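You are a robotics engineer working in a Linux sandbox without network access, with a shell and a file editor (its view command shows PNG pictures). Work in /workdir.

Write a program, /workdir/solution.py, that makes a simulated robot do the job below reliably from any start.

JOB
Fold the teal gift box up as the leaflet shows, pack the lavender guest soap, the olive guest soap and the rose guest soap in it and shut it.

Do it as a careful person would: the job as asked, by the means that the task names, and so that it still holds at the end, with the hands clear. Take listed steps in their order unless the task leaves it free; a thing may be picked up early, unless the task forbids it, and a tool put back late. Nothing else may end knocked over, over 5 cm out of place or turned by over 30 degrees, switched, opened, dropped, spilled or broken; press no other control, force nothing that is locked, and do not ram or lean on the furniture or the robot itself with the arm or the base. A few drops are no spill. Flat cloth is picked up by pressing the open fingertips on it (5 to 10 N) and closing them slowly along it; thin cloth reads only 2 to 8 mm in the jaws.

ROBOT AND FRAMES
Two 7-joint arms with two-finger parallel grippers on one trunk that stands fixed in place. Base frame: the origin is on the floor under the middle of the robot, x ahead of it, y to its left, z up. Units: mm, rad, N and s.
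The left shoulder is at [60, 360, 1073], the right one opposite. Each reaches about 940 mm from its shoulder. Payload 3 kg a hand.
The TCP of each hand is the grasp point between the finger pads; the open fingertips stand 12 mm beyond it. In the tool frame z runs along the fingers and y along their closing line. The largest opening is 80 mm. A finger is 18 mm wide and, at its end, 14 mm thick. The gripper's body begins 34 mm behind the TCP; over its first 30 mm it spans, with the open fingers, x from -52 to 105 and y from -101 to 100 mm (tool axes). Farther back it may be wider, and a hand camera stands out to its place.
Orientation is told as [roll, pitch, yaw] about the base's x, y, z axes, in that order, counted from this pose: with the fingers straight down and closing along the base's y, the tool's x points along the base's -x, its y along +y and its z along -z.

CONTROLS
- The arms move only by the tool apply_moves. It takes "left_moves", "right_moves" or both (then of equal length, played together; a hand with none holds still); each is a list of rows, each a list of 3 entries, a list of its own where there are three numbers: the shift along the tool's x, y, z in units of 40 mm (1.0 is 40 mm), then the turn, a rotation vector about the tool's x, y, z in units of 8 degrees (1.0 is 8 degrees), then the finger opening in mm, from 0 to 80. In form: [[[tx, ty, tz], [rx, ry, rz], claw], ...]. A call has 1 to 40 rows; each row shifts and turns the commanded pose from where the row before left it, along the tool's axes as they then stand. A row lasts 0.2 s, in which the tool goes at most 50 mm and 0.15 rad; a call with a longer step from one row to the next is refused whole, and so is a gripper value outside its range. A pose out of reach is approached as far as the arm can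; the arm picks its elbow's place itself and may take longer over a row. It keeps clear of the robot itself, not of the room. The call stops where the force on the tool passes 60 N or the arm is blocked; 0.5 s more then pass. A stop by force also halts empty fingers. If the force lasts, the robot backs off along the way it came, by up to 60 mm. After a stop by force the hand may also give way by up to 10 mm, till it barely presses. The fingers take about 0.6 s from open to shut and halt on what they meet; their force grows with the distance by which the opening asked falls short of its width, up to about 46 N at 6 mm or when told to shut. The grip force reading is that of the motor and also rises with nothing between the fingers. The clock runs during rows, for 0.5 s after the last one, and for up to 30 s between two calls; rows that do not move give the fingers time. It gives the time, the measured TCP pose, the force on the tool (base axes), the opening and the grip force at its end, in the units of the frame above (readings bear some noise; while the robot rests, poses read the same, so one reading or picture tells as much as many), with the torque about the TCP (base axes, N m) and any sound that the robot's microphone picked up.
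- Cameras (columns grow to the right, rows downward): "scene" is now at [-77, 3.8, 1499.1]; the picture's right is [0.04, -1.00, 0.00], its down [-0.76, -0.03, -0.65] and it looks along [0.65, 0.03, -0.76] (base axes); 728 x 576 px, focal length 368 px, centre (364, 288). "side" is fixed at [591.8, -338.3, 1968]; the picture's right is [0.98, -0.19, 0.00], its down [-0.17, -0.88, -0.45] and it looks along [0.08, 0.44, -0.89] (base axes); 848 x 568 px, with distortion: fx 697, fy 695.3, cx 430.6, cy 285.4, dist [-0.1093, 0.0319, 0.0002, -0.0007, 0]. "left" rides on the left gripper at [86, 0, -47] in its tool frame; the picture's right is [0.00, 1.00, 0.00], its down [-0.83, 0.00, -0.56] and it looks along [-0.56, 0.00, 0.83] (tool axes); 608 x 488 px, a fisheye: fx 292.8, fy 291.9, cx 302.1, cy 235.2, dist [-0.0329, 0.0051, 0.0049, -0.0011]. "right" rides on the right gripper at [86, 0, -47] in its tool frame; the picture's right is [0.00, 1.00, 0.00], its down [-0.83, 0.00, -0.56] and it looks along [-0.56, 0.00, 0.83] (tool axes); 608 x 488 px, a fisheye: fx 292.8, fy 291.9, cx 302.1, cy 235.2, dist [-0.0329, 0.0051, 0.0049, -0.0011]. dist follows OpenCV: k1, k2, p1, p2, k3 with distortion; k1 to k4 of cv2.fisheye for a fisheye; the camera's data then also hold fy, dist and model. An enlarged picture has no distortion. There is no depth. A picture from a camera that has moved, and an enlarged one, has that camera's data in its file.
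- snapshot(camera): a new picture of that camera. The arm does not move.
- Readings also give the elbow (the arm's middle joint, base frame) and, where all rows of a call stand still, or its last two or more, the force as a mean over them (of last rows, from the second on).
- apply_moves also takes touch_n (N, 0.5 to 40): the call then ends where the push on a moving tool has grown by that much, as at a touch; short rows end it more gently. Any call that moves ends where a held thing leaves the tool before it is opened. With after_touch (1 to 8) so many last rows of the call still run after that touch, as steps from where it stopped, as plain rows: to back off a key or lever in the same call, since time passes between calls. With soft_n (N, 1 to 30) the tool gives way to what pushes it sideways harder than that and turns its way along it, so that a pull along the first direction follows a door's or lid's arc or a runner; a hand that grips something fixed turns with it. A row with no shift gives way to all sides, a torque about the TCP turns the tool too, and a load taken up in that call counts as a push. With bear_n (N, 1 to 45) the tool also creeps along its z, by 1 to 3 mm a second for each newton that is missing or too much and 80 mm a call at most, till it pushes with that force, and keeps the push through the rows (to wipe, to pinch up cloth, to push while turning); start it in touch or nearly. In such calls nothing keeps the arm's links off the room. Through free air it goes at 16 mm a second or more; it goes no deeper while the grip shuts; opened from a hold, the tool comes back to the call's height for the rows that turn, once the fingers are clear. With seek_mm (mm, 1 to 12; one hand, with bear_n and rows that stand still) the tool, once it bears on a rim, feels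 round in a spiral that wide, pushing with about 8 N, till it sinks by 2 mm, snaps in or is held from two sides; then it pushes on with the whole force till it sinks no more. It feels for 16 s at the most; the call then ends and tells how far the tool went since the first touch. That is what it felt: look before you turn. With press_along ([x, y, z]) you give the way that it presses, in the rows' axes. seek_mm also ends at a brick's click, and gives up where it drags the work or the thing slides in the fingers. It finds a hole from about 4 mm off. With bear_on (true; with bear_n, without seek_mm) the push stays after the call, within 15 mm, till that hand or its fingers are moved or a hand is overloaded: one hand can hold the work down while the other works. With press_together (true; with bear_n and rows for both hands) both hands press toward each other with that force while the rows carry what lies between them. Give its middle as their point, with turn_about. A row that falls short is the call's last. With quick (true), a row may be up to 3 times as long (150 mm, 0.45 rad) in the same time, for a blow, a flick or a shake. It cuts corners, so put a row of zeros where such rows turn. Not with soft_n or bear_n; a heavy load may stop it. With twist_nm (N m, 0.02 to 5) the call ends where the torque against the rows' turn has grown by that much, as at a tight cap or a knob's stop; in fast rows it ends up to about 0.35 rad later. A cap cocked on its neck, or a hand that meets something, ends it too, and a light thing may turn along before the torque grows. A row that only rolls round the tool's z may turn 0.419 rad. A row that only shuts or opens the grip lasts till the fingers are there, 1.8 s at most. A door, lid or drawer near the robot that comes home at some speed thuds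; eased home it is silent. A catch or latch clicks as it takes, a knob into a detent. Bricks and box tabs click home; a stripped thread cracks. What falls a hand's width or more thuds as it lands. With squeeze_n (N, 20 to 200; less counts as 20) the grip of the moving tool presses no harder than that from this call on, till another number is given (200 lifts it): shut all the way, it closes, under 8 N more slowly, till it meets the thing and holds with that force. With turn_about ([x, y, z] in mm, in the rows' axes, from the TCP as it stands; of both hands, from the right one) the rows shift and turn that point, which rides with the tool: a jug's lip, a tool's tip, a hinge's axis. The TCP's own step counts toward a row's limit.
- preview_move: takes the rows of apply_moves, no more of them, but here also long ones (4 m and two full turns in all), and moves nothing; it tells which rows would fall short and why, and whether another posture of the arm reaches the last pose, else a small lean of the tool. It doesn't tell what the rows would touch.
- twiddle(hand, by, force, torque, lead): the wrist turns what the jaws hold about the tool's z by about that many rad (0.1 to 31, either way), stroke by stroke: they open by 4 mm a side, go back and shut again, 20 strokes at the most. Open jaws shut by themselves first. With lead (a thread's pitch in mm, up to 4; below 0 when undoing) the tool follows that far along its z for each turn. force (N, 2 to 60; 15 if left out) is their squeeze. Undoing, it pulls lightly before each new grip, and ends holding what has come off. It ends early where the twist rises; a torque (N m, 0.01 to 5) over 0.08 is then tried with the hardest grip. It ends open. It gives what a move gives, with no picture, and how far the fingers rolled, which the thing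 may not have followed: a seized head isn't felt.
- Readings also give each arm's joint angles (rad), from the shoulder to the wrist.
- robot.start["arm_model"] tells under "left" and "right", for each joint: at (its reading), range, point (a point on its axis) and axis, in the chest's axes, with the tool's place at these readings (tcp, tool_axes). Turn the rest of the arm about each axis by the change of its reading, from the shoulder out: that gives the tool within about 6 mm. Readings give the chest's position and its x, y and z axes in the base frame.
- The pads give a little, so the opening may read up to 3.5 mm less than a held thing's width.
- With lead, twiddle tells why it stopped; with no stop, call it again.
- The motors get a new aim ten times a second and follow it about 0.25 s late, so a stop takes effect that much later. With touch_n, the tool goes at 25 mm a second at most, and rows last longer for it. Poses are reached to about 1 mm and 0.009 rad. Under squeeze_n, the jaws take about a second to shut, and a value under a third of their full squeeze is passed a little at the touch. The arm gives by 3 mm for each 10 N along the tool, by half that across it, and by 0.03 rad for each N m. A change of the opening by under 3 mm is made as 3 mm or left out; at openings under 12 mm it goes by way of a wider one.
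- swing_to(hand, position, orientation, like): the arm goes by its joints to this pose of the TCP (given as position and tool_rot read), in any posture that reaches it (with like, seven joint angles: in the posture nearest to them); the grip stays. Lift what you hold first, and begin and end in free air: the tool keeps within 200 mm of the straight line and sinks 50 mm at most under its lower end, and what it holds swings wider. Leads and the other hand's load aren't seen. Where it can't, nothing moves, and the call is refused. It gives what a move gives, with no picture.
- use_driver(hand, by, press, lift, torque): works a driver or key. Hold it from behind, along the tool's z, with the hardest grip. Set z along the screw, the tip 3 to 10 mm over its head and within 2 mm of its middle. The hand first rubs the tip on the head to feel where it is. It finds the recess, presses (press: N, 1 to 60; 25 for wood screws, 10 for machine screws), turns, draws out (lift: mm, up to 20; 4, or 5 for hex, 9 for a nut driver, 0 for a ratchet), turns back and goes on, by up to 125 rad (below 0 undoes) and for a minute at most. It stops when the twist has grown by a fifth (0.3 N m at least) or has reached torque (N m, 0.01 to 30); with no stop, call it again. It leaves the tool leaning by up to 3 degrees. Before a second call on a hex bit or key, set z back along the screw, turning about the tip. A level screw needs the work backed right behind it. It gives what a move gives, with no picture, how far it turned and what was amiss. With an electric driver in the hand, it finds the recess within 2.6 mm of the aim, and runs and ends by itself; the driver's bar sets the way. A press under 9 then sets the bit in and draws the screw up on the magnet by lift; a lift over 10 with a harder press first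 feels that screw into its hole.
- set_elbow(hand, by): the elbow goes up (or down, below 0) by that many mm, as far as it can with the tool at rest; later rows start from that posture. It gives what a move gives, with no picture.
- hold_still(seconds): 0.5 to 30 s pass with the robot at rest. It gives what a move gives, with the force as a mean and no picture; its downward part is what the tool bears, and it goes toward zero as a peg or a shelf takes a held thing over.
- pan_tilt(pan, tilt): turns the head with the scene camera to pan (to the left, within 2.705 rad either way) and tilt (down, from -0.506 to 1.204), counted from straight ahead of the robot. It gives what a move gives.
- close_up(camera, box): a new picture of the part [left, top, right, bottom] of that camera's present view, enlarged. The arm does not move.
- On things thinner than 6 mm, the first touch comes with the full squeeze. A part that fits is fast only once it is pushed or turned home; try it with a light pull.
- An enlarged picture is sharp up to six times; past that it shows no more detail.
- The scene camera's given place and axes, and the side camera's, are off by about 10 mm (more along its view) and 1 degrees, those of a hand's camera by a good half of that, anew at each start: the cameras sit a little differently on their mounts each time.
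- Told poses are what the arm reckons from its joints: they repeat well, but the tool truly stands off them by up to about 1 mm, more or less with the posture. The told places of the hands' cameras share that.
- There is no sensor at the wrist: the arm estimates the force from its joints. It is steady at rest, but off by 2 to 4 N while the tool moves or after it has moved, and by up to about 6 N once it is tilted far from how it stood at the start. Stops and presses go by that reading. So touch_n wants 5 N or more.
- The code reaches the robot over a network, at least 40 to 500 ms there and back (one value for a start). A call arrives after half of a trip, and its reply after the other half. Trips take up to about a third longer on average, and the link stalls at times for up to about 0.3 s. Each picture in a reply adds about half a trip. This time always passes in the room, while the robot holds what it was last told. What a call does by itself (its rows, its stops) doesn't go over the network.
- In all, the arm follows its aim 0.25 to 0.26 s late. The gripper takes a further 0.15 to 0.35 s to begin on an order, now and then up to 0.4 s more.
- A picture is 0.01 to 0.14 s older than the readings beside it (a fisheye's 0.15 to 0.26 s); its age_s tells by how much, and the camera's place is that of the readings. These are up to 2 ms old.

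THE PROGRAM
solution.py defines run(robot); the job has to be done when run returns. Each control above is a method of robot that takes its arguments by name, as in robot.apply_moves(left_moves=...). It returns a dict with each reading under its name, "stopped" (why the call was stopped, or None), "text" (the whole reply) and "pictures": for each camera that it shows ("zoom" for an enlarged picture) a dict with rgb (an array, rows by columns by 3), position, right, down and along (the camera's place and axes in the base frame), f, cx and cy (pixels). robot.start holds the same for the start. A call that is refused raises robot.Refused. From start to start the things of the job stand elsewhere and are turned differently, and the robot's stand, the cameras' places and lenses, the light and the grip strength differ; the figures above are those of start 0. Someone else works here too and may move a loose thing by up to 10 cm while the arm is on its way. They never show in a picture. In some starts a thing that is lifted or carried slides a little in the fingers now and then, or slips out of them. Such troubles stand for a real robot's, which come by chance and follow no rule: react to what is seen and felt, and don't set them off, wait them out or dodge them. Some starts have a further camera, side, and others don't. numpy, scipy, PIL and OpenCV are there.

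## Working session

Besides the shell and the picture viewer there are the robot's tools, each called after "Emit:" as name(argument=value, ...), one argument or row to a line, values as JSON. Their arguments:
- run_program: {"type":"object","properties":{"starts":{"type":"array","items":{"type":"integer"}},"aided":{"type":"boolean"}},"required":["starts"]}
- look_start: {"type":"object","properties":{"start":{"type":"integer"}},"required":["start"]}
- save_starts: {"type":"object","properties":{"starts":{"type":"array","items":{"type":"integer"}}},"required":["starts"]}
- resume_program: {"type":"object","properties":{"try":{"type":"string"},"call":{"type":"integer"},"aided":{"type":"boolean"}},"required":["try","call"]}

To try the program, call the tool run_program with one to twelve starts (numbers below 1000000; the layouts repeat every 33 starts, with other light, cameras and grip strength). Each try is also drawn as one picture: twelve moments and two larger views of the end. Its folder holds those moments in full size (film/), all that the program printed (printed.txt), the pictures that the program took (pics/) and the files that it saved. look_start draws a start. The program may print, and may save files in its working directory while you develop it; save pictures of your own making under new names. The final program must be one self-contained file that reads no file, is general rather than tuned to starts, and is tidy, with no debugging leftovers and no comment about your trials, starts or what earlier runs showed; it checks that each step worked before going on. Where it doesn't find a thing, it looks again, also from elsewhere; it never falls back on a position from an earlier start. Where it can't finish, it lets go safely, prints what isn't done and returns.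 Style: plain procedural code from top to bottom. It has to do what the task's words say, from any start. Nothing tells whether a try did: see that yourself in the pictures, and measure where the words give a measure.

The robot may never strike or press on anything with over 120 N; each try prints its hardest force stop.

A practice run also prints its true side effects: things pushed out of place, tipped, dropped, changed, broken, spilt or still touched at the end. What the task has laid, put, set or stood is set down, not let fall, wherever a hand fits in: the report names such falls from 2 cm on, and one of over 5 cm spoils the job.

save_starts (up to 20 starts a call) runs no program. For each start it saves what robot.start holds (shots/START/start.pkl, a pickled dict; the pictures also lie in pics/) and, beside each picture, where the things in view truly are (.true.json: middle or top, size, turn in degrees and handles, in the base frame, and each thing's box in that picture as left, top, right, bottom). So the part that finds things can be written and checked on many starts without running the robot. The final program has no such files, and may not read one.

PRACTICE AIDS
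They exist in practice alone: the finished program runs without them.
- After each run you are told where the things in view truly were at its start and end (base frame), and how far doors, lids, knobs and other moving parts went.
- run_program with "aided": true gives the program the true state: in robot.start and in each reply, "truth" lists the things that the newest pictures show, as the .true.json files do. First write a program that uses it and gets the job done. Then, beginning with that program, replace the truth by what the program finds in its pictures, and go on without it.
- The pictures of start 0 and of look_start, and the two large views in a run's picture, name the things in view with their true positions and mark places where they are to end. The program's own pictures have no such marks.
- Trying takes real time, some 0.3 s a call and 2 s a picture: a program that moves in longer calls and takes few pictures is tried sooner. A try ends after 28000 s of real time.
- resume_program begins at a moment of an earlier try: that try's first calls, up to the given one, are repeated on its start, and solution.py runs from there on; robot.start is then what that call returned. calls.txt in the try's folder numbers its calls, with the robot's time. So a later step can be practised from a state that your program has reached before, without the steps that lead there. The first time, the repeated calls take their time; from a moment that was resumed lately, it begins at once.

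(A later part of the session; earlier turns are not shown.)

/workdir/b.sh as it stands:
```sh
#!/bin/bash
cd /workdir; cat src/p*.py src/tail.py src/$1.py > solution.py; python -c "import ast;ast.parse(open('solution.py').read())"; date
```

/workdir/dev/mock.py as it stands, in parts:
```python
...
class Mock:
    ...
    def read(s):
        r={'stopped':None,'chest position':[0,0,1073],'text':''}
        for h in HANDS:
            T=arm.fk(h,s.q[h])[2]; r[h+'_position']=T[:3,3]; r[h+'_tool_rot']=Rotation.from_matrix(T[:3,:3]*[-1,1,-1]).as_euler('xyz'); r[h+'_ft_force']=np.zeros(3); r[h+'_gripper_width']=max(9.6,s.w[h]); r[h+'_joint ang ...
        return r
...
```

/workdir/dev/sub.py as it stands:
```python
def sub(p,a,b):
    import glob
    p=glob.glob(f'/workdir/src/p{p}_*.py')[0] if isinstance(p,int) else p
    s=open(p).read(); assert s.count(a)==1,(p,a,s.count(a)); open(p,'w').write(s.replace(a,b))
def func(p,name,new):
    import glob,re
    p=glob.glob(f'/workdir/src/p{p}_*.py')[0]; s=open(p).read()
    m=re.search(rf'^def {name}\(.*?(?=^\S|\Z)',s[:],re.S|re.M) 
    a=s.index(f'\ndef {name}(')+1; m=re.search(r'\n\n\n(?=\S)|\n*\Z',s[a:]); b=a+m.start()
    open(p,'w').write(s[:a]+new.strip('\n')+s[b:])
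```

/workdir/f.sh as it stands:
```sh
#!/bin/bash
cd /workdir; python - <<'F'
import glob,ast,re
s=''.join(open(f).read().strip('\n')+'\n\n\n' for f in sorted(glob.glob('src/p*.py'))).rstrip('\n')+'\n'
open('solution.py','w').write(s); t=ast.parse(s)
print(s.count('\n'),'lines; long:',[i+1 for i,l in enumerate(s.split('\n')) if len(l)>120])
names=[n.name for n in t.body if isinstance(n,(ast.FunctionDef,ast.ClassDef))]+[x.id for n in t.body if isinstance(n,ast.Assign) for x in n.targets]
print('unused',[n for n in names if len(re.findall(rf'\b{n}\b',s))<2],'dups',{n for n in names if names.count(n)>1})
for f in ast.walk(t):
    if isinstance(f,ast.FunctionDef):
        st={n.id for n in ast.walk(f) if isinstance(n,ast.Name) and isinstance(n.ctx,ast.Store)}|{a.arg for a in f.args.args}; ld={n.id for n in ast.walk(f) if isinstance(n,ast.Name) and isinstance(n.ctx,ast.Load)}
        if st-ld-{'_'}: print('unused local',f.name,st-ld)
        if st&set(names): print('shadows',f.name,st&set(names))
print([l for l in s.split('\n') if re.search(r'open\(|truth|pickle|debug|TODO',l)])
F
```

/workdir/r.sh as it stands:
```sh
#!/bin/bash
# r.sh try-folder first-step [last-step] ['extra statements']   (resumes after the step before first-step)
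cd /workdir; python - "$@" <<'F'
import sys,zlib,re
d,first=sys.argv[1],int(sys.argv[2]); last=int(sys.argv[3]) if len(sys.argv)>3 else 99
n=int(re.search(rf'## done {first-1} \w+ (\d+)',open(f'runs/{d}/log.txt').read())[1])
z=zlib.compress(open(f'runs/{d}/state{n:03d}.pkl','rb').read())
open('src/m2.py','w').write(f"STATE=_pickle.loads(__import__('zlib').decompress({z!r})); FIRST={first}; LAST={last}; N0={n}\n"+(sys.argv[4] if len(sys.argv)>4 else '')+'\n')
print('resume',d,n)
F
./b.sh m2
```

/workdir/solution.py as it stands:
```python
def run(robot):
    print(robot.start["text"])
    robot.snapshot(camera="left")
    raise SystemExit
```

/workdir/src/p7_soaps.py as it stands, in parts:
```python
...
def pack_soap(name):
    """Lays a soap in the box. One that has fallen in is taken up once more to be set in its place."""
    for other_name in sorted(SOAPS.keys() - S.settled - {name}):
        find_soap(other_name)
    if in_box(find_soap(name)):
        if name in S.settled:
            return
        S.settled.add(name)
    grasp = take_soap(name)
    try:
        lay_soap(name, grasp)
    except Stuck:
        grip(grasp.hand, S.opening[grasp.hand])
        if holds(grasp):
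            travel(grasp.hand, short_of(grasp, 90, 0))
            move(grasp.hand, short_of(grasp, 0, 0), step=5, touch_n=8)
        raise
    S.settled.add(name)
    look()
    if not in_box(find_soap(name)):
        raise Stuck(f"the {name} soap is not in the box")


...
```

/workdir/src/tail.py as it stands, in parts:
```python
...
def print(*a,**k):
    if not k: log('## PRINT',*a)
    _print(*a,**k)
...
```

Emit:
resume_program(
  try="090_start755",
  call=374,
  aided=true,
)

```text
start 755: the program ran to its end; ended at 1337 s after 265 calls; force stops 0; side effects: none; picture: runs/096_start755/film.png
truly, at the start (base frame, mm): teal gift box middle [603.0, 430.0, 734.0], turned 48.0 degrees; lavender guest soap middle [666.0, 161.0, 753.0], turned -152.0 degrees; teal gift box inside top [602.0, 431.0, 735.0], turned 48.0 degrees; olive guest soap middle [696.0, 96.0, 753.0], turned -155.0 degrees; rose guest soap middle [726.0, 30.0, 753.0], turned -158.0 degrees; hand towel middle [689.0, -209.0, 1165.0], its own corners [[573.0, -243.0, 1037.0], [806.0, -190.0, 1039.0], [798.0, -168.0, 1047.0], [573.0, -232.0, 1048.0]], 6% lying open; teal gift box left lid wing middle [404.0, 462.0, 734.0], turned to 0.0 degrees (shut 90.0, open 0.0); teal gift box left back ear middle [459.0, 398.0, 734.0], turned to 0.0 degrees (shut 90.0, open 0.0); teal gift box lid middle [480.0, 542.0, 734.0], turned to -0.0 degrees (shut 90.0, open 0.0); teal gift box back wall middle [539.0, 487.0, 734.0], turned to -0.0 degrees (shut 90.0, open 0.0); teal gift box lid flap middle [423.0, 593.0, 734.0], turned to 0.0 degrees (shut 90.0, open 0.0); soap drying board middle [696.0, 96.0, 737.0], turned -155.0 degrees; teal gift box left side middle [522.0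, 340.0, 734.0], turned to 0.0 degrees (shut 90.0, open 0.0); teal gift box right lid wing middle [551.0, 625.0, 734.0], turned to 0.0 degrees (shut 90.0, open 0.0); teal gift box right back ear middle [621.0, 576.0, 734.0], turned to 0.0 degrees (shut 90.0, open 0.0); teal gift box left front ear middle [587.0, 282.0, 734.0], turned to -0.0 degrees (shut 90.0, open 0.0)
truly, at the end (base frame, mm): teal gift box middle [405.0, 337.0, 734.0], turned 11.0 degrees; lavender guest soap middle [447.0, 348.0, 746.0], turned -80.0 degrees; teal gift box inside top [405.0, 339.0, 735.0], turned 11.0 degrees; olive guest soap middle [402.0, 341.0, 746.0], turned -80.0 degrees; rose guest soap middle [443.0, 351.0, 767.0], turned -80.0 degrees; teal gift box back wall middle [394.0, 399.0, 758.0], turned to 87.5 degrees (shut 90.0, open 0.0); teal gift box lid middle [404.0, 344.0, 780.0], turned to 94.5 degrees (shut 90.0, open 0.0); teal gift box left back ear middle [326.0, 382.0, 758.0], turned to 89.4 degrees (shut 90.0, open 0.0); teal gift box right back ear middle [463.0, 407.0, 758.0], turned to 89.4 degrees (shut 90.0, open 0.0); teal gift box left lid wing middle [313.0, 325.0, 762.0], turned to 87.8 degrees (shut 90.0, open 0.0); teal gift box left side middle [310.0, 319.0, 758.0], turned to 89.6 degrees (shut 90.0, open 0.0); teal gift box wall top middle [416.0, 279.0, 782.0], turned to 92.1 degrees (shut 90.0, open 0.0); teal gift box right lid wing middle [496.0, 359.0, 762.0], turned to 87.8 degrees (shut 90.0, open 0.0); hand towel middle [689.0, -209.0, 1165.0], its own corners [[573.0, -243.0, 1037.0], [806.0, -190.0, 1039.0], [798.0, -168.0, 1047.0], [573.0, -232.0, 1048.0]], 6% lying open; teal gift box right side middle [500.0, 355.0, 758.0], turned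 to 89.6 degrees (shut 90.0, open 0.0); teal gift box lid flap middle [415.0, 288.0, 758.0], turned to 85.1 degrees (shut 90.0, open 0.0)
truly, parts that move: teal gift box left lid wing turns from 90 (shut) to 0 (open) degrees: 0 at the start, 0 to 148.9 on the way, 87.8 at the end; teal gift box left back ear turns from 90 (shut) to 0 (open) degrees: 0 at the start, 0 to 90.1 on the way, 89.4 at the end; teal gift box lid turns from 90 (shut) to 0 (open) degrees: -0 at the start, -0.3 to 94.6 on the way, 94.5 at the end; teal gift box back wall turns from 90 (shut) to 0 (open) degrees: -0 at the start, -0 to 90.5 on the way, 87.5 at the end; teal gift box lid flap turns from 90 (shut) to 0 (open) degrees: 0 at the start, 0 to 115.6 on the way, 85.1 at the end; teal gift box left side turns from 90 (shut) to 0 (open) degrees: 0 at the start, 0 to 89.6 on the way, 89.6 at the end; teal gift box right lid wing turns from 90 (shut) to 0 (open) degrees: 0 at the start, 0 to 150.3 on the way, 87.8 at the end; teal gift box right back ear turns from 90 (shut) to 0 (open) degrees: 0 at the start, 0 to 90.1 on the way, 89.4 at the end
pack_soap: the rose soap was not set down in the box
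The box is folded, packed and shut.
```

```bash
cd /workdir && sed -n '/## done 15/,/## done 19/p' runs/096_start755/log.txt | grep -v -E 'swing|park|close_up$' | cut -c1-210
```

```text
## done 15 bring_tray 469 t1007
## soap olive scene [695.  95. 752.] 36 err [-1.  -0.5 -0.7] -1.2
## soap rose scene [725.  30. 752.] 36 err [-1.3  0.1 -0.7] -0.8
## soap lavender scene [665. 161. 752.] 36 err [-1.2  0.  -0.7] -0.5
473 t1012 pack_soap/take_soap/travel L [ 39.5 101.  266.8] F [-3  1  1] g79.8
475 t1018 pack_soap/take_soap/travel L [ 174.5 -124.7  107.8] F [-4  1  1] g79.8
476 t1018 pack_soap/take_soap/snapshot RFE=90
## soap lavender left [667. 160. 753.] 36 err [ 0.6 -0.5 -0.4] -0.5
477 t1020 pack_soap/take_soap/travel L [ 174.3 -124.6   88.4] F [-3  4  2] g79.8
478 t1021 pack_soap/take_soap L [ 175.6 -125.5   63.4] F [-3  1  2] g79.8
479 t1024 pack_soap/take_soap L [ 175.8 -125.5   17.9] F [-3  0  3] g79.8
480 t1025 pack_soap/take_soap/grip L [ 175.9 -125.4   17.9] F [-2  1  2] g59.1
481 t1027 pack_soap/lay_soap L [ 175.4 -125.1   48.5] F [-3 -1 -1] g59.1 lave=(666,161,783,-152,0)
482 t1028 pack_soap/lay_soap/travel/rise L [ 175.5 -125.1   70.8] F [-3  0  0] g59.1 lave=(666,161,806,-152,0)
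483 t1030 pack_soap/lay_soap/travel L [39.4 18.9 68.2] F [-2 -1  1] g59.1 lave=(499,267,803,-153,0)
484 t1033 pack_soap/lay_soap/travel L [30.5  6.5 68.3] F [-2  0 -2] g59.1 lave=(499,266,803,-76,0)
485 t1036 pack_soap/lay_soap L [30.   7.  11.1] F [-6 -1  7] g59.1 lave=(499,266,746,-76,0)
487 t1038 pack_soap/lay_soap/grip L [30.1  6.9 10.1] F [-1  1  1] g65.5
488 t1040 pack_soap/lay_soap L [30.3  7.  29.7] F [-2  1  0] g65.5
489 t1041 pack_soap/lay_soap/grip L [30.4  6.9 29.6] F [-3  1  0] g45.1
490 t1042 pack_soap/lay_soap/rise L [30.3  7.1 85.3] F [-2  0  0] g45.1
## look 0.98/0.97 494 t1052 [460. 249.  14.] err [-1.1  0.3 -0.7 -0.8] 
## soap lavender scene [498. 266. 745.] 36 err [-0.6  0.1 -0.7] -0.2
## done 16 pack_soap 495 t1052
## soap rose scene [725.  30. 752.] 36 err [-1.3  0.1 -0.7] -0.9
## soap olive scene [695.  96. 752.] 36 err [-1.  -0.4 -0.7] -1.0
498 t1057 pack_soap/take_soap/travel L [ 46.5  68.5 266.7] F [-2  2  2] g80.1
500 t1064 pack_soap/take_soap/travel L [ 190.6 -205.8  108.7] F [-3 -2  3] g80.1
501 t1064 pack_soap/take_soap/snapshot
## soap olive left [697.  95. 750.] 36 err [ 0.6 -1.5 -2.5] -0.3
502 t1066 pack_soap/take_soap/travel L [ 191.3 -208.5   86. ] F [-2  2  0] g80.1
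503 t1066 pack_soap/take_soap L [ 191.7 -208.3   61.4] F [-3  0  1] g80.1
504 t1069 pack_soap/take_soap L [ 191.7 -208.    15.4] F [-2  1  1] g80.1
505 t1071 pack_soap/take_soap/grip L [ 191.7 -208.1   15.3] F [-1  1  1] g59.1
506 t1072 pack_soap/lay_soap L [ 192.  -208.    46.3] F [-3 -1  0] g59.1 oliv=(696,96,783,-155,0)
507 t1073 pack_soap/lay_soap/travel/rise L [ 191.8 -207.9   70.4] F [-3  1 -1] g59.1 oliv=(696,96,808,-155,0)
508 t1076 pack_soap/lay_soap/travel L [-1.4  7.7 67.7] F [-3  0 -1] g59.1 oliv=(456,258,805,-155,0)
509 t1079 pack_soap/lay_soap/travel L [ 0.1  6.6 67.6] F [-3  0 -1] g59.1 oliv=(456,255,805,-76,0)
510 t1082 pack_soap/lay_soap L [-1.5  6.   9.6] F [-4  0  2] g59.1 oliv=(455,254,747,-76,0)
512 t1084 pack_soap/lay_soap/grip L [-1.4  6.1  9.6] F [-3  0  2] g65.5
513 t1086 pack_soap/lay_soap L [-1.4  6.8 30.1] F [-3  0  1] g65.5
514 t1087 pack_soap/lay_soap/grip L [-1.4  6.8 30. ] F [-3  0  1] g45.1
515 t1088 pack_soap/lay_soap/rise L [-1.9  6.8 84.3] F [-2  1  1] g45.1
## look 0.98/0.98 519 t1097 [460. 249.  14.] err [-1.2  0.4 -0.7 -0.8] 
## soap olive scene [455. 254. 745.] 36 err [ 0.5  0.2 -0.7] 0.1
## done 17 pack_soap 520 t1097
## soap rose scene [725.  30. 752.] 36 err [-1.4  0.1 -0.7] -0.8
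522 t1102 pack_soap/take_soap/travel L [ 52.2  33.8 268. ] F [-3  1  0] g80.1
524 t1108 pack_soap/take_soap/travel L [ 205.1 -289.1  108. ] F [-2  1  2] g80.1
525 t1108 pack_soap/take_soap/snapshot
## soap rose left [726.  30. 750.] 36 err [ 0.1  0.4 -2.6] -0.3
526 t1110 pack_soap/take_soap/travel L [ 205.5 -289.1   86. ] F [-4  0  1] g80.1
527 t1110 pack_soap/take_soap L [ 205.3 -291.1   62.2] F [-3  2  1] g80.1
528 t1113 pack_soap/take_soap L [ 206.3 -289.3   14.8] F [-3  0  2] g80.1
529 t1115 pack_soap/take_soap/grip L [ 206.8 -288.6   14.7] F [-2  1  2] g59.1
530 t1116 pack_soap/lay_soap L [ 206.3 -288.3   44.4] F [-4 -1  1] g59.1 rose=(727,31,783,-158,0)
531 t1117 pack_soap/lay_soap/travel/rise L [ 206.3 -289.    71.7] F [-2  0 -1] g59.1 rose=(727,31,810,-158,0)
532 t1120 pack_soap/lay_soap/travel L [-43.1  -3.2  68.1] F [-3 -1  0] g58.8 box=(411,329,734,14,0) lave=(452,342,746,-76,0) oliv=(409,330,746,-76,0) rose=(416,244,790,-158,31)
533 t1124 pack_soap/lay_soap/travel L [-34.    7.4  68.1] F [-1  2  0] g58.8 box=(404,344,734,10,0) lave=(445,355,746,-80,0) oliv=(401,347,746,-80,0) rose=(416,246,790,-76,31)
534 t1125 pack_soap/lay_soap L [-34.3   7.3  50.8] F [-3  2  1] g58.8 touch rose=(416,246,772,-76,31)
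535 t1126 pack_soap/grip L [-34.3   7.3  50.8] F [-3  2  1] g58.8
536 t1128 pack_soap/travel/rise L [-33.6   8.3 193.2] F [-2  1 -2] g58.8 rose=(416,247,915,-76,30)
537 t1132 pack_soap/travel L [ 206.9 -290.   106.5] F [-2  2  0] g58.8 rose=(729,28,828,-159,31)
538 t1136 pack_soap L [ 205.6 -289.9   39.8] F [-2  0  1] g58.8 touch rose=(727,28,762,-159,30)
## PRINT pack_soap: the rose soap was not set down in the box
539 t1137 let_go L [ 205.9 -290.3   39.8] F [-2  2  2] g58.8 touch
540 t1138 let_go/grip L [ 205.9 -290.3   39.6] F [-2  1  1] g78.8 rose=(730,24,753,-160,0)
541 t1140 let_go L [ 205.2 -289.5   83.8] F [-1  0  0] g78.8
542 t1140 let_go/grip L [ 205.5 -289.6   84.1] F [-1  0  0] g78.8
543 t1142 let_go/rise L [ 205.6 -289.5  120.2] F [-1  1  0] g78.8
549 t1150 look/look/views_of_the_table/snapshot
## look 0.24/0.17/0.14/0.19/0.10/0.17/0.93/0.49 551 t1150 [403. 343.  10.] err [-0.6 -1.1 -0.7  0.3] 
## soap rose scene [728.  24. 752.] 36 err [-1.9 -0.3 -0.7] -0.8
553 t1174 pack_soap/take_soap/travel L [ 87.5 -55.5 265.2] F [-4  0  1] g78.8
555 t1180 pack_soap/take_soap/travel L [ 260.3 -360.8  108.6] F [-3  0  2] g78.8
556 t1180 pack_soap/take_soap/snapshot
## soap rose left [730.  22. 751.] 36 err [ 0.1 -1.6 -2.3] -0.4
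557 t1182 pack_soap/take_soap/travel L [ 262.1 -361.5   86.4] F [-3  0  1] g78.8
558 t1183 pack_soap/take_soap L [ 262.  -362.4   61.6] F [-4 -1  0] g78.8
559 t1186 pack_soap/take_soap L [ 262.1 -362.3   15.8] F [-4  0  2] g78.8
560 t1187 pack_soap/take_soap/grip L [ 262.1 -362.3   15.9] F [-4  0  2] g59.1
561 t1189 pack_soap/lay_soap L [ 262.1 -362.3   45.8] F [-3  0  1] g59.1 rose=(730,24,783,-160,0)
562 t1190 pack_soap/lay_soap/travel/rise L [ 261.8 -362.2   71.2] F [-1  0  2] g59.1 rose=(729,24,808,-160,0)
563 t1194 pack_soap/lay_soap/travel L [42.2 18.6 68.3] F [-1  1  1] g59.1 rose=(445,359,805,-160,0)
564 t1197 pack_soap/lay_soap/travel L [30.   7.3 68.2] F [0 1 0] g59.1 rose=(441,357,805,-80,0)
565 t1200 pack_soap/lay_soap L [30.4  6.8 30.3] F [-2 -1  0] g59.1 touch rose=(442,357,767,-80,0)
567 t1202 pack_soap/lay_soap/grip L [30.4  6.9 30.3] F [-2 -1 -1] g65.1
568 t1203 pack_soap/lay_soap L [30.2  6.9 50. ] F [-2  0  0] g65.1
569 t1204 pack_soap/lay_soap/grip L [30.3  6.9 50. ] F [-2  0  0] g45.1
570 t1206 pack_soap/lay_soap/rise L [30.4  7.7 84.8] F [-3 -1  1] g45.1
## look 0.99/0.98 574 t1214 [403. 343.  10.] err [-0.7 -0.8 -0.7  0.3] 
## soap rose scene [452. 364. 745.] 36 err [ 10.1   7.2 -21.7] -10.0
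## done 18 pack_soap 575 t1214
## soap lavender scene none
## soap lavender scene none
## soap lavender scene none
## soap lavender scene none
## soap lavender scene none
## soap lavender scene none
## soap lavender scene none
## soap lavender scene none
## soap lavender scene none
## soap lavender scene none
## soap lavender scene none
## soap lavender scene none
## soap lavender scene none
## soap lavender scene none
590 t1225 d_soap/soap_views/view_from_above/travel R [ -88.  -394.6  299.5] F [0 0 2] g79.4
592 t1230 d_soap/soap_views/view_from_above/travel R [ 36.7 -85.2 199.3] F [1 0 0] g79.4
593 t1230 soap/soap_views/view_from_above/snapshot
## soap lavender right none
594 t1232 d_soap/soap_views/view_from_above/travel R [ 127.1 -183.4  200.7] F [0 1 1] g79.4
595 t1232 soap/soap_views/view_from_above/snapshot
## soap lavender right [468. 327. 795.] 36 err [ 22.6 -27.7  49.1] 10.6
## soap olive scene [402. 348. 745.] 36 err [ 0.5  0.7 -0.7] 0.3
## soap rose scene [456. 367. 745.] 36 err [ 14.4   9.6 -21.7] -2.2
## done 19 check_soaps 600 t1240
```

```bash
cd /workdir && python - <<'F'
import glob,re
n=0
for f in sorted(glob.glob('runs/0*/log.txt')):
    L=open(f).read().split('\n'); last={}; ref=None
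    for l in L:
        ch=re.findall(r'(lave|oliv|rose)=\(([-\d,]+)\)',l)
        for k,v in ch: last[k]=[int(x) for x in v.split(',')]
        m=re.search(r' [LR] \[\s*([-\d.]+)\s+([-\d.]+)\s+([-\d.]+)\s*\].* g([\d.]+)',l)
        if not m or not last: continue
        z=float(m[3])
        if 'take_soap/grip' in l: ref=(z,dict(last)); held=None; n+=1; said=False
        elif ref and 'lay_soap' in l and 'grip' not in l:
            if held is None:
                c=[k for k in last if k in ref[1] and last[k][2]-ref[1][k][2]>5]
                held=c[0] if c else None
            if 'left the tool' in l: print(f[5:-8],'SLIP',l[:70],ch); ref=None; continue
            if held:
                d=last[held][2]-ref[1][held][2]-(z-ref[0])
                if abs(d)>4 and not said: print(f[5:-8],'slid %.0f'%d,last[held],l[:70],re.findall(r'box=\S+',l)); said=True
        elif 'lay_soap/grip' in l: ref=None
print(n,'carries')
F
```

```text
043_start4 SLIP 381 t930 pack_soap/lay_soap/travel R [ -9.9 -43.5  78.3] F [ 0 -1  1]  [('rose', '726,-15,752,50,168')]
046_start3 slid -5 [561, -57, 818, 90, 3] 380 t937 pack_soap/lay_soap/travel R [ 1.   4.5 70.2] F [-4  0 -1] g59 []
048_start47 slid -5 [612, -17, 807, -71, 2] 394 t890 pack_soap/pack_soap/lay_soap/travel R [ 1.   5.6 67.3] F [-1  []
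049_start0 slid 8 [608, 155, 820, 80, 32] 381 t911 pack_soap/lay_soap/travel R [43.9  3.1 73.4] F [ 0 -1  0] g59 []
049_start4 slid 7 [641, 93, 813, 107, 32] 432 t984 pack_soap/lay_soap/travel R [44.2  9.2 77.1] F [ 0  5 -1] g59 []
058_start5 SLIP 467 t998 pack_soap/lay_soap R [  48.5 -282.    48.7] F [0 2 0] g49.5 S [('rose', '644,-292,761,-108,0')]
059_start15 SLIP 424 t1070 pack_soap/lay_soap R [   0.2 -353.    46.4] F [ 2 -1 -1] g8. []
059_start45 slid 7 [646, 65, 818, 108, 28] 403 t932 pack_soap/lay_soap/travel R [46.1 12.4 72.6] F [0 0 1] g58.9  []
059_start47 SLIP 379 t909 pack_soap/lay_soap/travel R [ 18.8 -76.2  72. ] F [-2  0  0]  [('lave', '610,-141,759,-68,90')]
059_start47 slid -5 [616, -13, 755, -96, 3] 423 t986 pack_soap/lay_soap R [ 5.9  7.7 15.2] F [ 0 -1  7] g59.1 oliv []
090_start730 slid 7 [624, 100, 812, 107, 32] 418 t949 pack_soap/lay_soap/travel R [43.2  8.3 80.7] F [ 1  0 -1] g59 []
096_start755 slid -16 [416, 244, 790, -158, 31] 532 t1120 pack_soap/lay_soap/travel L [-43.1  -3.2  68.1] F [-3 -1  0] ['box=(411,329,734,14,0)']
146 carries
```

```bash
cd /workdir && python - <<'F'
exec(open('dev/sub.py').read())
sub(7,"for other_name in sorted(SOAPS.keys() - S.settled - {name}):","for other_name in sorted(SOAPS.keys() - {name}):")
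F
tail -n 12 src/tail.py; head -n 3 runs/096_start755/calls.txt; wc -l runs/096_start755/calls.txt; ./r.sh 096_start755 18 99 '
N0=543
_ps=pack_soap; _once=[0]
def pack_soap(name):
    if not _once[0]:
        _once[0]=1; S.aim={h:tool(h) for h in HANDS}; S.opening["left"]=80; look()
    _ps(name)
'
```

```text
def attempt(step,*a):
    NSTEP[0]+=1
    if NSTEP[0]==FIRST: vars(S).update(STATE); S.scene=snapshot('scene'); wait(0.5)
    if not FIRST<=NSTEP[0]<=LAST: return
    _at(step,*a); keep(); log('## done',NSTEP[0],step.__name__,S.robot.n,f't{S.robot.t:.0f}')
_print=print
def print(*a,**k):
    if not k: log('## PRINT',*a)
    _print(*a,**k)
_run=run; N0=0
def run(robot):
    spy=Spy(robot); spy.n=N0; spy.start={'arm_model':None,**spy.start}; _run(spy)
1 1.0 s apply_moves
2 3.7 s apply_moves
3 9.0 s swing_to
639 runs/096_start755/calls.txt
resume 096_start755 520
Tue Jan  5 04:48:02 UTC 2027
```

Emit:
resume_program(
  try="096_start755",
  call=543,
  aided=true,
)

```text
start 755: the program ran to its end; ended at 1299 s after 79 calls; force stops 0; side effects: none; picture: runs/097_start755/film.png
truly, at the start (base frame, mm): teal gift box middle [603.0, 430.0, 734.0], turned 48.0 degrees; lavender guest soap middle [666.0, 161.0, 753.0], turned -152.0 degrees; teal gift box inside top [602.0, 431.0, 735.0], turned 48.0 degrees; olive guest soap middle [696.0, 96.0, 753.0], turned -155.0 degrees; rose guest soap middle [726.0, 30.0, 753.0], turned -158.0 degrees; hand towel middle [689.0, -209.0, 1165.0], its own corners [[573.0, -243.0, 1037.0], [806.0, -190.0, 1039.0], [798.0, -168.0, 1047.0], [573.0, -232.0, 1048.0]], 6% lying open; teal gift box left lid wing middle [404.0, 462.0, 734.0], turned to 0.0 degrees (shut 90.0, open 0.0); teal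 gift box left back ear middle [459.0, 398.0, 734.0], turned to 0.0 degrees (shut 90.0, open 0.0); teal gift box lid middle [480.0, 542.0, 734.0], turned to -0.0 degrees (shut 90.0, open 0.0); teal gift box back wall middle [539.0, 487.0, 734.0], turned to -0.0 degrees (shut 90.0, open 0.0); teal gift box lid flap middle [423.0, 593.0, 734.0], turned to 0.0 degrees (shut 90.0, open 0.0); soap drying board middle [696.0, 96.0, 737.0], turned -155.0 degrees; teal gift box left side middle [522.0, 340.0, 734.0], turned to 0.0 degrees (shut 90.0, open 0.0); teal gift box right lid wing middle [551.0, 625.0, 734.0], turned to 0.0 degrees (shut 90.0, open 0.0); teal gift box right back ear middle [621.0, 576.0, 734.0], turned to 0.0 degrees (shut 90.0, open 0.0); teal gift box left front ear middle [587.0, 282.0, 734.0], turned to -0.0 degrees (shut 90.0, open 0.0)
truly, at the end (base frame, mm): teal gift box middle [461.0, 246.0, 734.0], turned 14.0 degrees; lavender guest soap middle [499.0, 262.0, 746.0], turned -77.0 degrees; teal gift box inside top [461.0, 247.0, 735.0], turned 14.0 degrees; olive guest soap middle [455.0, 251.0, 746.0], turned -77.0 degrees; rose guest soap middle [413.0, 242.0, 746.0], turned -77.0 degrees; hand towel middle [689.0, -209.0, 1165.0], its own corners [[573.0, -243.0, 1037.0], [806.0, -190.0, 1039.0], [798.0, -168.0, 1047.0], [573.0, -232.0, 1048.0]], 6% lying open; teal gift box left back ear middle [380.0, 286.0, 758.0], turned to 89.4 degrees (shut 90.0, open 0.0); teal gift box back wall middle [446.0, 306.0, 758.0], turned to 87.6 degrees (shut 90.0, open 0.0); teal gift box lid middle [459.0, 252.0, 779.0], turned to 95.6 degrees (shut 90.0, open 0.0); teal gift box right back ear middle [515.0, 319.0, 758.0], turned to 89.5 degrees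 (shut 90.0, open 0.0); teal gift box left lid wing middle [370.0, 229.0, 761.0], turned to 87.9 degrees (shut 90.0, open 0.0); teal gift box left side middle [367.0, 223.0, 758.0], turned to 90.1 degrees (shut 90.0, open 0.0); teal gift box right lid wing middle [550.0, 273.0, 761.0], turned to 87.8 degrees (shut 90.0, open 0.0); teal gift box wall top middle [475.0, 189.0, 782.0], turned to 92.3 degrees (shut 90.0, open 0.0); teal gift box right side middle [555.0, 268.0, 758.0], turned to 89.8 degrees (shut 90.0, open 0.0); teal gift box lid flap middle [473.0, 197.0, 756.0], turned to 83.9 degrees (shut 90.0, open 0.0)
truly, parts that move: teal gift box left lid wing turns from 90 (shut) to 0 (open) degrees: 0 at the start, 0 to 148.9 on the way, 87.9 at the end; teal gift box left back ear turns from 90 (shut) to 0 (open) degrees: 0 at the start, 0 to 90.1 on the way, 89.4 at the end; teal gift box lid turns from 90 (shut) to 0 (open) degrees: -0 at the start, -0.3 to 95.6 on the way, 95.6 at the end; teal gift box back wall turns from 90 (shut) to 0 (open) degrees: -0 at the start, -0 to 90.5 on the way, 87.6 at the end; teal gift box lid flap turns from 90 (shut) to 0 (open) degrees: 0 at the start, 0 to 115.6 on the way, 83.9 at the end; teal gift box left side turns from 90 (shut) to 0 (open) degrees: 0 at the start, 0 to 90.2 on the way, 90.1 at the end; teal gift box right lid wing turns from 90 (shut) to 0 (open) degrees: 0 at the start, 0 to 150.3 on the way, 87.8 at the end; teal gift box right back ear turns from 90 (shut) to 0 (open) degrees: 0 at the start, 0 to 90.1 on the way, 89.5 at the end
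The box is folded, packed and shut.
```

```bash
cd /workdir && ./r.sh 096_start755 18 99 '
N0=543
_ps=pack_soap; _once=[0]
def pack_soap(name):
    if not _once[0]:
        _once[0]=1; S.aim={h:tool(h) for h in HANDS}; S.opening["left"]=80; look()
        was=dict(S.box); take_tray(180); carry_tray(180,{"x":was["x"]+50,"y":was["y"]+80}); grip("left",40); go("left",on_front_wall(180,40,75),step=12); park(*HANDS); S.box.update(was)
    _ps(name)
'
```

```text
resume 096_start755 520
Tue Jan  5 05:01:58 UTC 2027
```

Emit:
resume_program(
  try="096_start755",
  call=543,
  aided=true,
)

```text
start 755: the program ran to its end; ended at 1394 s after 123 calls; force stops 0; side effects: none; picture: runs/098_start755/film.png
truly, at the start (base frame, mm): teal gift box middle [603.0, 430.0, 734.0], turned 48.0 degrees; lavender guest soap middle [666.0, 161.0, 753.0], turned -152.0 degrees; teal gift box inside top [602.0, 431.0, 735.0], turned 48.0 degrees; olive guest soap middle [696.0, 96.0, 753.0], turned -155.0 degrees; rose guest soap middle [726.0, 30.0, 753.0], turned -158.0 degrees; hand towel middle [689.0, -209.0, 1165.0], its own corners [[573.0, -243.0, 1037.0], [806.0, -190.0, 1039.0], [798.0, -168.0, 1047.0], [573.0, -232.0, 1048.0]], 6% lying open; teal gift box left lid wing middle [404.0, 462.0, 734.0], turned to 0.0 degrees (shut 90.0, open 0.0); teal gift box left back ear middle [459.0, 398.0, 734.0], turned to 0.0 degrees (shut 90.0, open 0.0); teal gift box lid middle [480.0, 542.0, 734.0], turned to -0.0 degrees (shut 90.0, open 0.0); teal gift box back wall middle [539.0, 487.0, 734.0], turned to -0.0 degrees (shut 90.0, open 0.0); teal gift box lid flap middle [423.0, 593.0, 734.0], turned to 0.0 degrees (shut 90.0, open 0.0);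 soap drying board middle [696.0, 96.0, 737.0], turned -155.0 degrees; teal gift box left side middle [522.0, 340.0, 734.0], turned to 0.0 degrees (shut 90.0, open 0.0); teal gift box right lid wing middle [551.0, 625.0, 734.0], turned to 0.0 degrees (shut 90.0, open 0.0); teal gift box right back ear middle [621.0, 576.0, 734.0], turned to 0.0 degrees (shut 90.0, open 0.0); teal gift box left front ear middle [587.0, 282.0, 734.0], turned to -0.0 degrees (shut 90.0, open 0.0)
truly, at the end (base frame, mm): teal gift box middle [510.0, 325.0, 734.0], turned 13.0 degrees; lavender guest soap middle [548.0, 340.0, 746.0], turned -78.0 degrees; teal gift box inside top [510.0, 326.0, 735.0], turned 13.0 degrees; olive guest soap middle [504.0, 329.0, 746.0], turned -78.0 degrees; rose guest soap middle [462.0, 322.0, 746.0], turned -77.0 degrees; teal gift box left back ear middle [430.0, 367.0, 758.0], turned to 89.4 degrees (shut 90.0, open 0.0); teal gift box back wall middle [497.0, 386.0, 758.0], turned to 87.6 degrees (shut 90.0, open 0.0); teal gift box left lid wing middle [418.0, 310.0, 761.0], turned to 87.9 degrees (shut 90.0, open 0.0); hand towel middle [689.0, -209.0, 1165.0], its own corners [[573.0, -243.0, 1037.0], [806.0, -190.0, 1039.0], [798.0, -168.0, 1047.0], [573.0, -232.0, 1048.0]], 6% lying open; teal gift box lid middle [509.0, 331.0, 779.0], turned to 95.6 degrees (shut 90.0, open 0.0); teal gift box left side middle [416.0, 304.0, 758.0], turned to 90.1 degrees (shut 90.0, open 0.0); teal gift box right back ear middle [565.0, 397.0, 758.0], turned to 89.5 degrees (shut 90.0, open 0.0); teal gift box wall top middle [523.0, 267.0, 782.0], turned to 90.7 degrees (shut 90.0, open 0.0); teal gift box left front ear middle [457.0, 253.0, 758.0],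 turned to 89.6 degrees (shut 90.0, open 0.0); teal gift box lid flap middle [521.0, 276.0, 756.0], turned to 84.0 degrees (shut 90.0, open 0.0); teal gift box inner wall middle [522.0, 271.0, 758.0], turned to 88.4 degrees (shut 90.0, open 0.0)
truly, parts that move: teal gift box left lid wing turns from 90 (shut) to 0 (open) degrees: 0 at the start, 0 to 87.9 on the way, 87.9 at the end; teal gift box left back ear turns from 90 (shut) to 0 (open) degrees: 0 at the start, 0 to 90.1 on the way, 89.4 at the end; teal gift box lid turns from 90 (shut) to 0 (open) degrees: -0 at the start, -0.2 to 95.6 on the way, 95.6 at the end; teal gift box back wall turns from 90 (shut) to 0 (open) degrees: -0 at the start, -0 to 90.5 on the way, 87.6 at the end; teal gift box lid flap turns from 90 (shut) to 0 (open) degrees: 0 at the start, 0 to 105.6 on the way, 84 at the end; teal gift box left side turns from 90 (shut) to 0 (open) degrees: 0 at the start, 0 to 90.2 on the way, 90.1 at the end; teal gift box right lid wing turns from 90 (shut) to 0 (open) degrees: 0 at the start, 0 to 87.8 on the way, 87.8 at the end; teal gift box right back ear turns from 90 (shut) to 0 (open) degrees: 0 at the start, 0 to 90.1 on the way, 89.5 at the end
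pack_soap: the rose soap was not set down in the box
The box is folded, packed and shut.
```

```bash
cd /workdir && ./f.sh && diff final_091.py solution.py; cp solution.py final_099.py
```

```text
1611 lines; long: []
unused ['run'] dups set()
[]
1191c1191
<     fold_panel(hand, name, (side * 92, 189, 0), 90 - 90 * side, 40, (90, 90), 7, 170, 5)
---
>     fold_panel(hand, name, (side * 92, 189, 0), 90 - 90 * side, 40, (90, 90), 7, 160, 5)
1531c1531
<     for other_name in sorted(SOAPS.keys() - S.settled - {name}):
---
>     for other_name in sorted(SOAPS.keys() - {name}):
```

Emit:
run_program(
  starts=[1036,1037,1038,1039,1040,1041,1042,1043,1044,1045,1046,1047],
  aided=false,
)

```text
start 1036: the program ran to its end; ended at 1162 s after 537 calls; force stops 2, the hardest at 60 N; side effects: none; picture: runs/099_start1036/film.png
truly, at the start (base frame, mm): teal gift box middle [626.0, 175.0, 743.0], turned -83.0 degrees; lavender guest soap middle [749.0, -143.0, 762.0], turned -19.0 degrees; teal gift box inside top [628.0, 175.0, 744.0], turned -83.0 degrees; olive guest soap middle [776.0, -77.0, 762.0], turned -22.0 degrees; rose guest soap middle [803.0, -10.0, 762.0], turned -25.0 degrees; teal gift box left front ear middle [525.0, 284.0, 743.0], turned to -0.0 degrees (shut 90.0, open 0.0); teal gift box left side middle [612.0, 295.0, 743.0], turned to 0.0 degrees (shut 90.0, open 0.0); teal gift box right front ear middle [554.0, 45.0, 743.0], turned to -0.0 degrees (shut 90.0, open 0.0); hand towel middle [724.0, -410.0, 1174.0], its own corners [[604.0, -426.0, 1046.0], [842.0, -408.0, 1048.0], [837.0, -385.0, 1056.0], [606.0, -415.0, 1057.0]], 6% lying open; soap drying board middle [776.0, -77.0, 746.0], turned -22.0 degrees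; teal gift box right side middle [640.0, 55.0, 743.0], turned to 0.0 degrees (shut 90.0, open 0.0); teal gift box front wall middle [541.0, 165.0, 743.0], turned to -0.0 degrees (shut 90.0, open 0.0); teal gift box wall top middle [514.0, 162.0, 743.0], turned to -0.0 degrees (shut 90.0, open 0.0); teal gift box inner wall middle [487.0, 159.0, 743.0], turned to -0.0 degrees (shut 90.0, open 0.0); teal gift box left back ear middle [697.0, 305.0, 743.0], turned to 0.0 degrees (shut 90.0, open 0.0); teal gift box right back ear middle [725.0, 65.0, 743.0], turned to 0.0 degrees (shut 90.0, open 0.0)
truly, at the end (base frame, mm): teal gift box middle [599.0, 96.0, 743.0], turned 5.0 degrees; lavender guest soap middle [640.0, 105.0, 755.0], turned -86.0 degrees; teal gift box inside top [599.0, 97.0, 744.0], turned 5.0 degrees; olive guest soap middle [598.0, 101.0, 755.0], turned -86.0 degrees; rose guest soap middle [558.0, 101.0, 755.0], turned -88.0 degrees; hand towel middle [724.0, -410.0, 1174.0], its own corners [[604.0, -426.0, 1046.0], [842.0, -408.0, 1048.0], [837.0, -385.0, 1056.0], [606.0, -415.0, 1057.0]], 6% lying open
truly, parts that move: teal gift box left front ear turns from 90 (shut) to 0 (open) degrees: -0 at the start, -0 to 129 on the way, 89.6 at the end; teal gift box left side turns from 90 (shut) to 0 (open) degrees: 0 at the start, 0 to 133.6 on the way, 89.7 at the end; teal gift box right front ear turns from 90 (shut) to 0 (open) degrees: -0 at the start, -0 to 132.6 on the way, 89.6 at the end; teal gift box right side turns from 90 (shut) to 0 (open) degrees: 0 at the start, 0 to 133.7 on the way, 89.7 at the end; teal gift box front wall turns from 90 (shut) to 0 (open) degrees: -0 at the start, -0 to 94.1 on the way, 89.4 at the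 end; teal gift box wall top turns from 90 (shut) to 0 (open) degrees: -0 at the start, -0.9 to 90.3 on the way, 89.9 at the end; teal gift box inner wall turns from 90 (shut) to 0 (open) degrees: -0 at the start, -1.1 to 120.6 on the way, 89.2 at the end; teal gift box left back ear turns from 90 (shut) to 0 (open) degrees: 0 at the start, 0 to 148.4 on the way, 89.5 at the end
The box is folded, packed and shut.

start 1037: the program ran to its end; ended at 1068 s after 501 calls; force stops 0; side effects: none; picture: runs/099_start1037/film.png
truly, at the start (base frame, mm): teal gift box middle [600.0, -25.0, 742.0], turned -34.0 degrees; lavender guest soap middle [562.0, -360.0, 761.0], turned -68.0 degrees; teal gift box inside top [601.0, -23.0, 744.0], turned -34.0 degrees; olive guest soap middle [630.0, -336.0, 761.0], turned -71.0 degrees; rose guest soap middle [698.0, -313.0, 761.0], turned -74.0 degrees; hand towel middle [512.0, -666.0, 1173.0], its own corners [[393.0, -646.0, 1045.0], [626.0, -698.0, 1047.0], [628.0, -675.0, 1055.0], [398.0, -636.0, 1057.0]], 6% lying open; soap drying board middle [630.0, -336.0, 746.0], turned -71.0 degrees; teal gift box left side middle [500.0, 42.0, 742.0], turned to 0.0 degrees (shut 90.0, open 0.0); teal gift box left back ear middle [547.0, 113.0, 742.0], turned to 0.0 degrees (shut 90.0, open 0.0); teal gift box left front ear middle [452.0, -31.0, 742.0], turned to -0.0 degrees (shut 90.0, open 0.0); teal gift box back wall middle [648.0, 47.0, 742.0], turned to -0.0 degrees (shut 90.0, open 0.0); teal gift box front wall middle [553.0, -96.0, 742.0], turned to -0.0 degrees (shut 90.0, open 0.0); teal gift box wall top middle [538.0, -119.0, 742.0], turned to -0.0 degrees (shut 90.0, open 0.0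); teal gift box left lid wing middle [603.0, 177.0, 742.0], turned to 0.0 degrees (shut 90.0, open 0.0); teal gift box inner wall middle [523.0, -141.0, 742.0], turned to -0.0 degrees (shut 90.0, open 0.0); teal gift box lid middle [692.0, 114.0, 742.0], turned to -0.0 degrees (shut 90.0, open 0.0)
truly, at the end (base frame, mm): teal gift box middle [571.0, -96.0, 742.0], turned -16.0 degrees; lavender guest soap middle [612.0, -100.0, 754.0], turned -107.0 degrees; teal gift box inside top [571.0, -95.0, 744.0], turned -16.0 degrees; olive guest soap middle [570.0, -88.0, 754.0], turned -107.0 degrees; rose guest soap middle [530.0, -77.0, 754.0], turned -106.0 degrees; teal gift box left front ear middle [490.0, -134.0, 766.0], turned to 89.6 degrees (shut 90.0, open 0.0); teal gift box wall top middle [555.0, -153.0, 790.0], turned to 91.3 degrees (shut 90.0, open 0.0); teal gift box front wall middle [554.0, -156.0, 766.0], turned to 89.4 degrees (shut 90.0, open 0.0); teal gift box inner wall middle [556.0, -149.0, 766.0], turned to 87.8 degrees (shut 90.0, open 0.0); teal gift box left side middle [478.0, -70.0, 766.0], turned to 89.7 degrees (shut 90.0, open 0.0); hand towel middle [512.0, -666.0, 1173.0], its own corners [[393.0, -646.0, 1045.0], [626.0, -698.0, 1047.0], [628.0, -675.0, 1055.0], [398.0, -636.0, 1057.0]], 6% lying open; teal gift box left lid wing middle [485.0, -66.0, 770.0], turned to 92.7 degrees (shut 90.0, open 0.0); teal gift box lid flap middle [557.0, -145.0, 765.0], turned to 84.6 degrees (shut 90.0, open 0.0); teal gift box lid middle [573.0, -90.0, 788.0], turned to 95.0 degrees (shut 90.0, open 0.0)
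truly, parts that move: teal gift box left side turns from 90 (shut) to 0 (open) degrees: 0 at the start, 0 to 134 on the way, 89.7 at the end; teal gift box left back ear turns from 90 (shut) to 0 (open) degrees: 0 at the start, 0 to 152.8 on the way, 89.4 at the end; teal gift box left front ear turns from 90 (shut) to 0 (open) degrees: -0 at the start, -0 to 125.9 on the way, 89.6 at the end; teal gift box back wall turns from 90 (shut) to 0 (open) degrees: -0 at the start, -0.7 to 90.5 on the way, 87.5 at the end; teal gift box front wall turns from 90 (shut) to 0 (open) degrees: -0 at the start, -0 to 90.5 on the way, 89.4 at the end; teal gift box wall top turns from 90 (shut) to 0 (open) degrees: -0 at the start, -0 to 97.4 on the way, 91.3 at the end; teal gift box left lid wing turns from 90 (shut) to 0 (open) degrees: 0 at the start, 0 to 159.3 on the way, 92.7 at the end; teal gift box inner wall turns from 90 (shut) to 0 (open) degrees: -0 at the start, -0 to 111.1 on the way, 87.8 at the end
The box is folded, packed and shut.

start 1038: the program ran to its end; ended at 1201 s after 505 calls; force stops 0; side effects: none; picture: runs/099_start1038/film.png
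truly, at the start (base frame, mm): teal gift box middle [561.0, 67.0, 746.0], turned -127.0 degrees; lavender guest soap middle [518.0, -186.0, 765.0], turned -147.0 degrees; teal gift box inside top [562.0, 66.0, 747.0], turned -127.0 degrees; olive guest soap middle [554.0, -249.0, 765.0], turned -150.0 degrees; rose guest soap middle [590.0, -311.0, 765.0], turned -153.0 degrees; soap drying board middle [554.0, -249.0, 749.0], turned -150.0 degrees; hand towel middle [523.0, -535.0, 1177.0], its own corners [[403.0, -521.0, 1049.0], [638.0, -562.0, 1051.0], [639.0, -539.0, 1059.0], [408.0, -511.0, 1060.0]], 6% lying open; teal gift box left side middle [634.0, 163.0, 746.0], turned to 0.0 degrees (shut 90.0, open 0.0); teal gift box left back ear middle [702.0, 111.0, 746.0], turned to 0.0 degrees (shut 90.0, open 0.0); teal gift box left front ear middle [565.0, 216.0, 746.0], turned to -0.0 degrees (shut 90.0, open 0.0); teal gift box left lid wing middle [762.0, 51.0, 746.0], turned to 0.0 degrees (shut 90.0, open 0.0); teal gift box back wall middle [629.0, 15.0, 746.0], turned to -0.0 degrees (shut 90.0, open 0.0); teal gift box front wall middle [493.0, 119.0, 746.0], turned to -0.0 degrees (shut 90.0, open 0.0); teal gift box right back ear middle [555.0, -81.0, 746.0], turned to 0.0 degrees (shut 90.0, open 0.0); teal gift box right lid wing middle [629.0, -123.0, 746.0], turned to 0.0 degrees (shut 90.0, open 0.0); teal gift box wall top middle [471.0, 136.0, 746.0], turned to -0.0 degrees (shut 90.0, open 0.0)
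truly, at the end (base frame, mm): teal gift box middle [599.0, 54.0, 746.0], turned -5.0 degrees; lavender guest soap middle [640.0, 60.0, 758.0], turned 84.0 degrees; teal gift box inside top [599.0, 56.0, 747.0], turned -5.0 degrees; olive guest soap middle [598.0, 65.0, 758.0], turned 84.0 degrees; rose guest soap middle [556.0, 67.0, 758.0], turned 85.0 degrees; hand towel middle [523.0, -535.0, 1177.0], its own corners [[403.0, -521.0, 1049.0], [638.0, -562.0, 1051.0], [639.0, -539.0, 1059.0], [408.0, -511.0, 1060.0]], 6% lying open; soap drying board middle [554.0, -249.0, 749.0], turned -150.0 degrees
truly, parts that move: teal gift box left side turns from 90 (shut) to 0 (open) degrees: 0 at the start, 0 to 132.3 on the way, 89.8 at the end; teal gift box left back ear turns from 90 (shut) to 0 (open) degrees: 0 at the start, 0 to 148.7 on the way, 89.4 at the end; teal gift box left front ear turns from 90 (shut) to 0 (open) degrees: -0 at the start, -0 to 129.8 on the way, 89.6 at the end; teal gift box left lid wing turns from 90 (shut) to 0 (open) degrees: 0 at the start, 0 to 161 on the way, 93.8 at the end; teal gift box back wall turns from 90 (shut) to 0 (open) degrees: -0 at the start, -0.6 to 90.5 on the way, 87.6 at the end; teal gift box front wall turns from 90 (shut) to 0 (open) degrees: -0 at the start, -0 to 95.5 on the way, 89.4 at the end; teal gift box right back ear turns from 90 (shut) to 0 (open) degrees: 0 at the start, 0 to 149.7 on the way, 89.4 at the end; teal gift box right lid wing turns from 90 (shut) to 0 (open) degrees: 0 at the start, 0 to 160.2 on the way, 93.6 at the end
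The box is folded, packed and shut.

start 1039: the program ran to its end; ended at 1271 s after 627 calls; force stops 0; side effects: none; picture: runs/099_start1039/film.png
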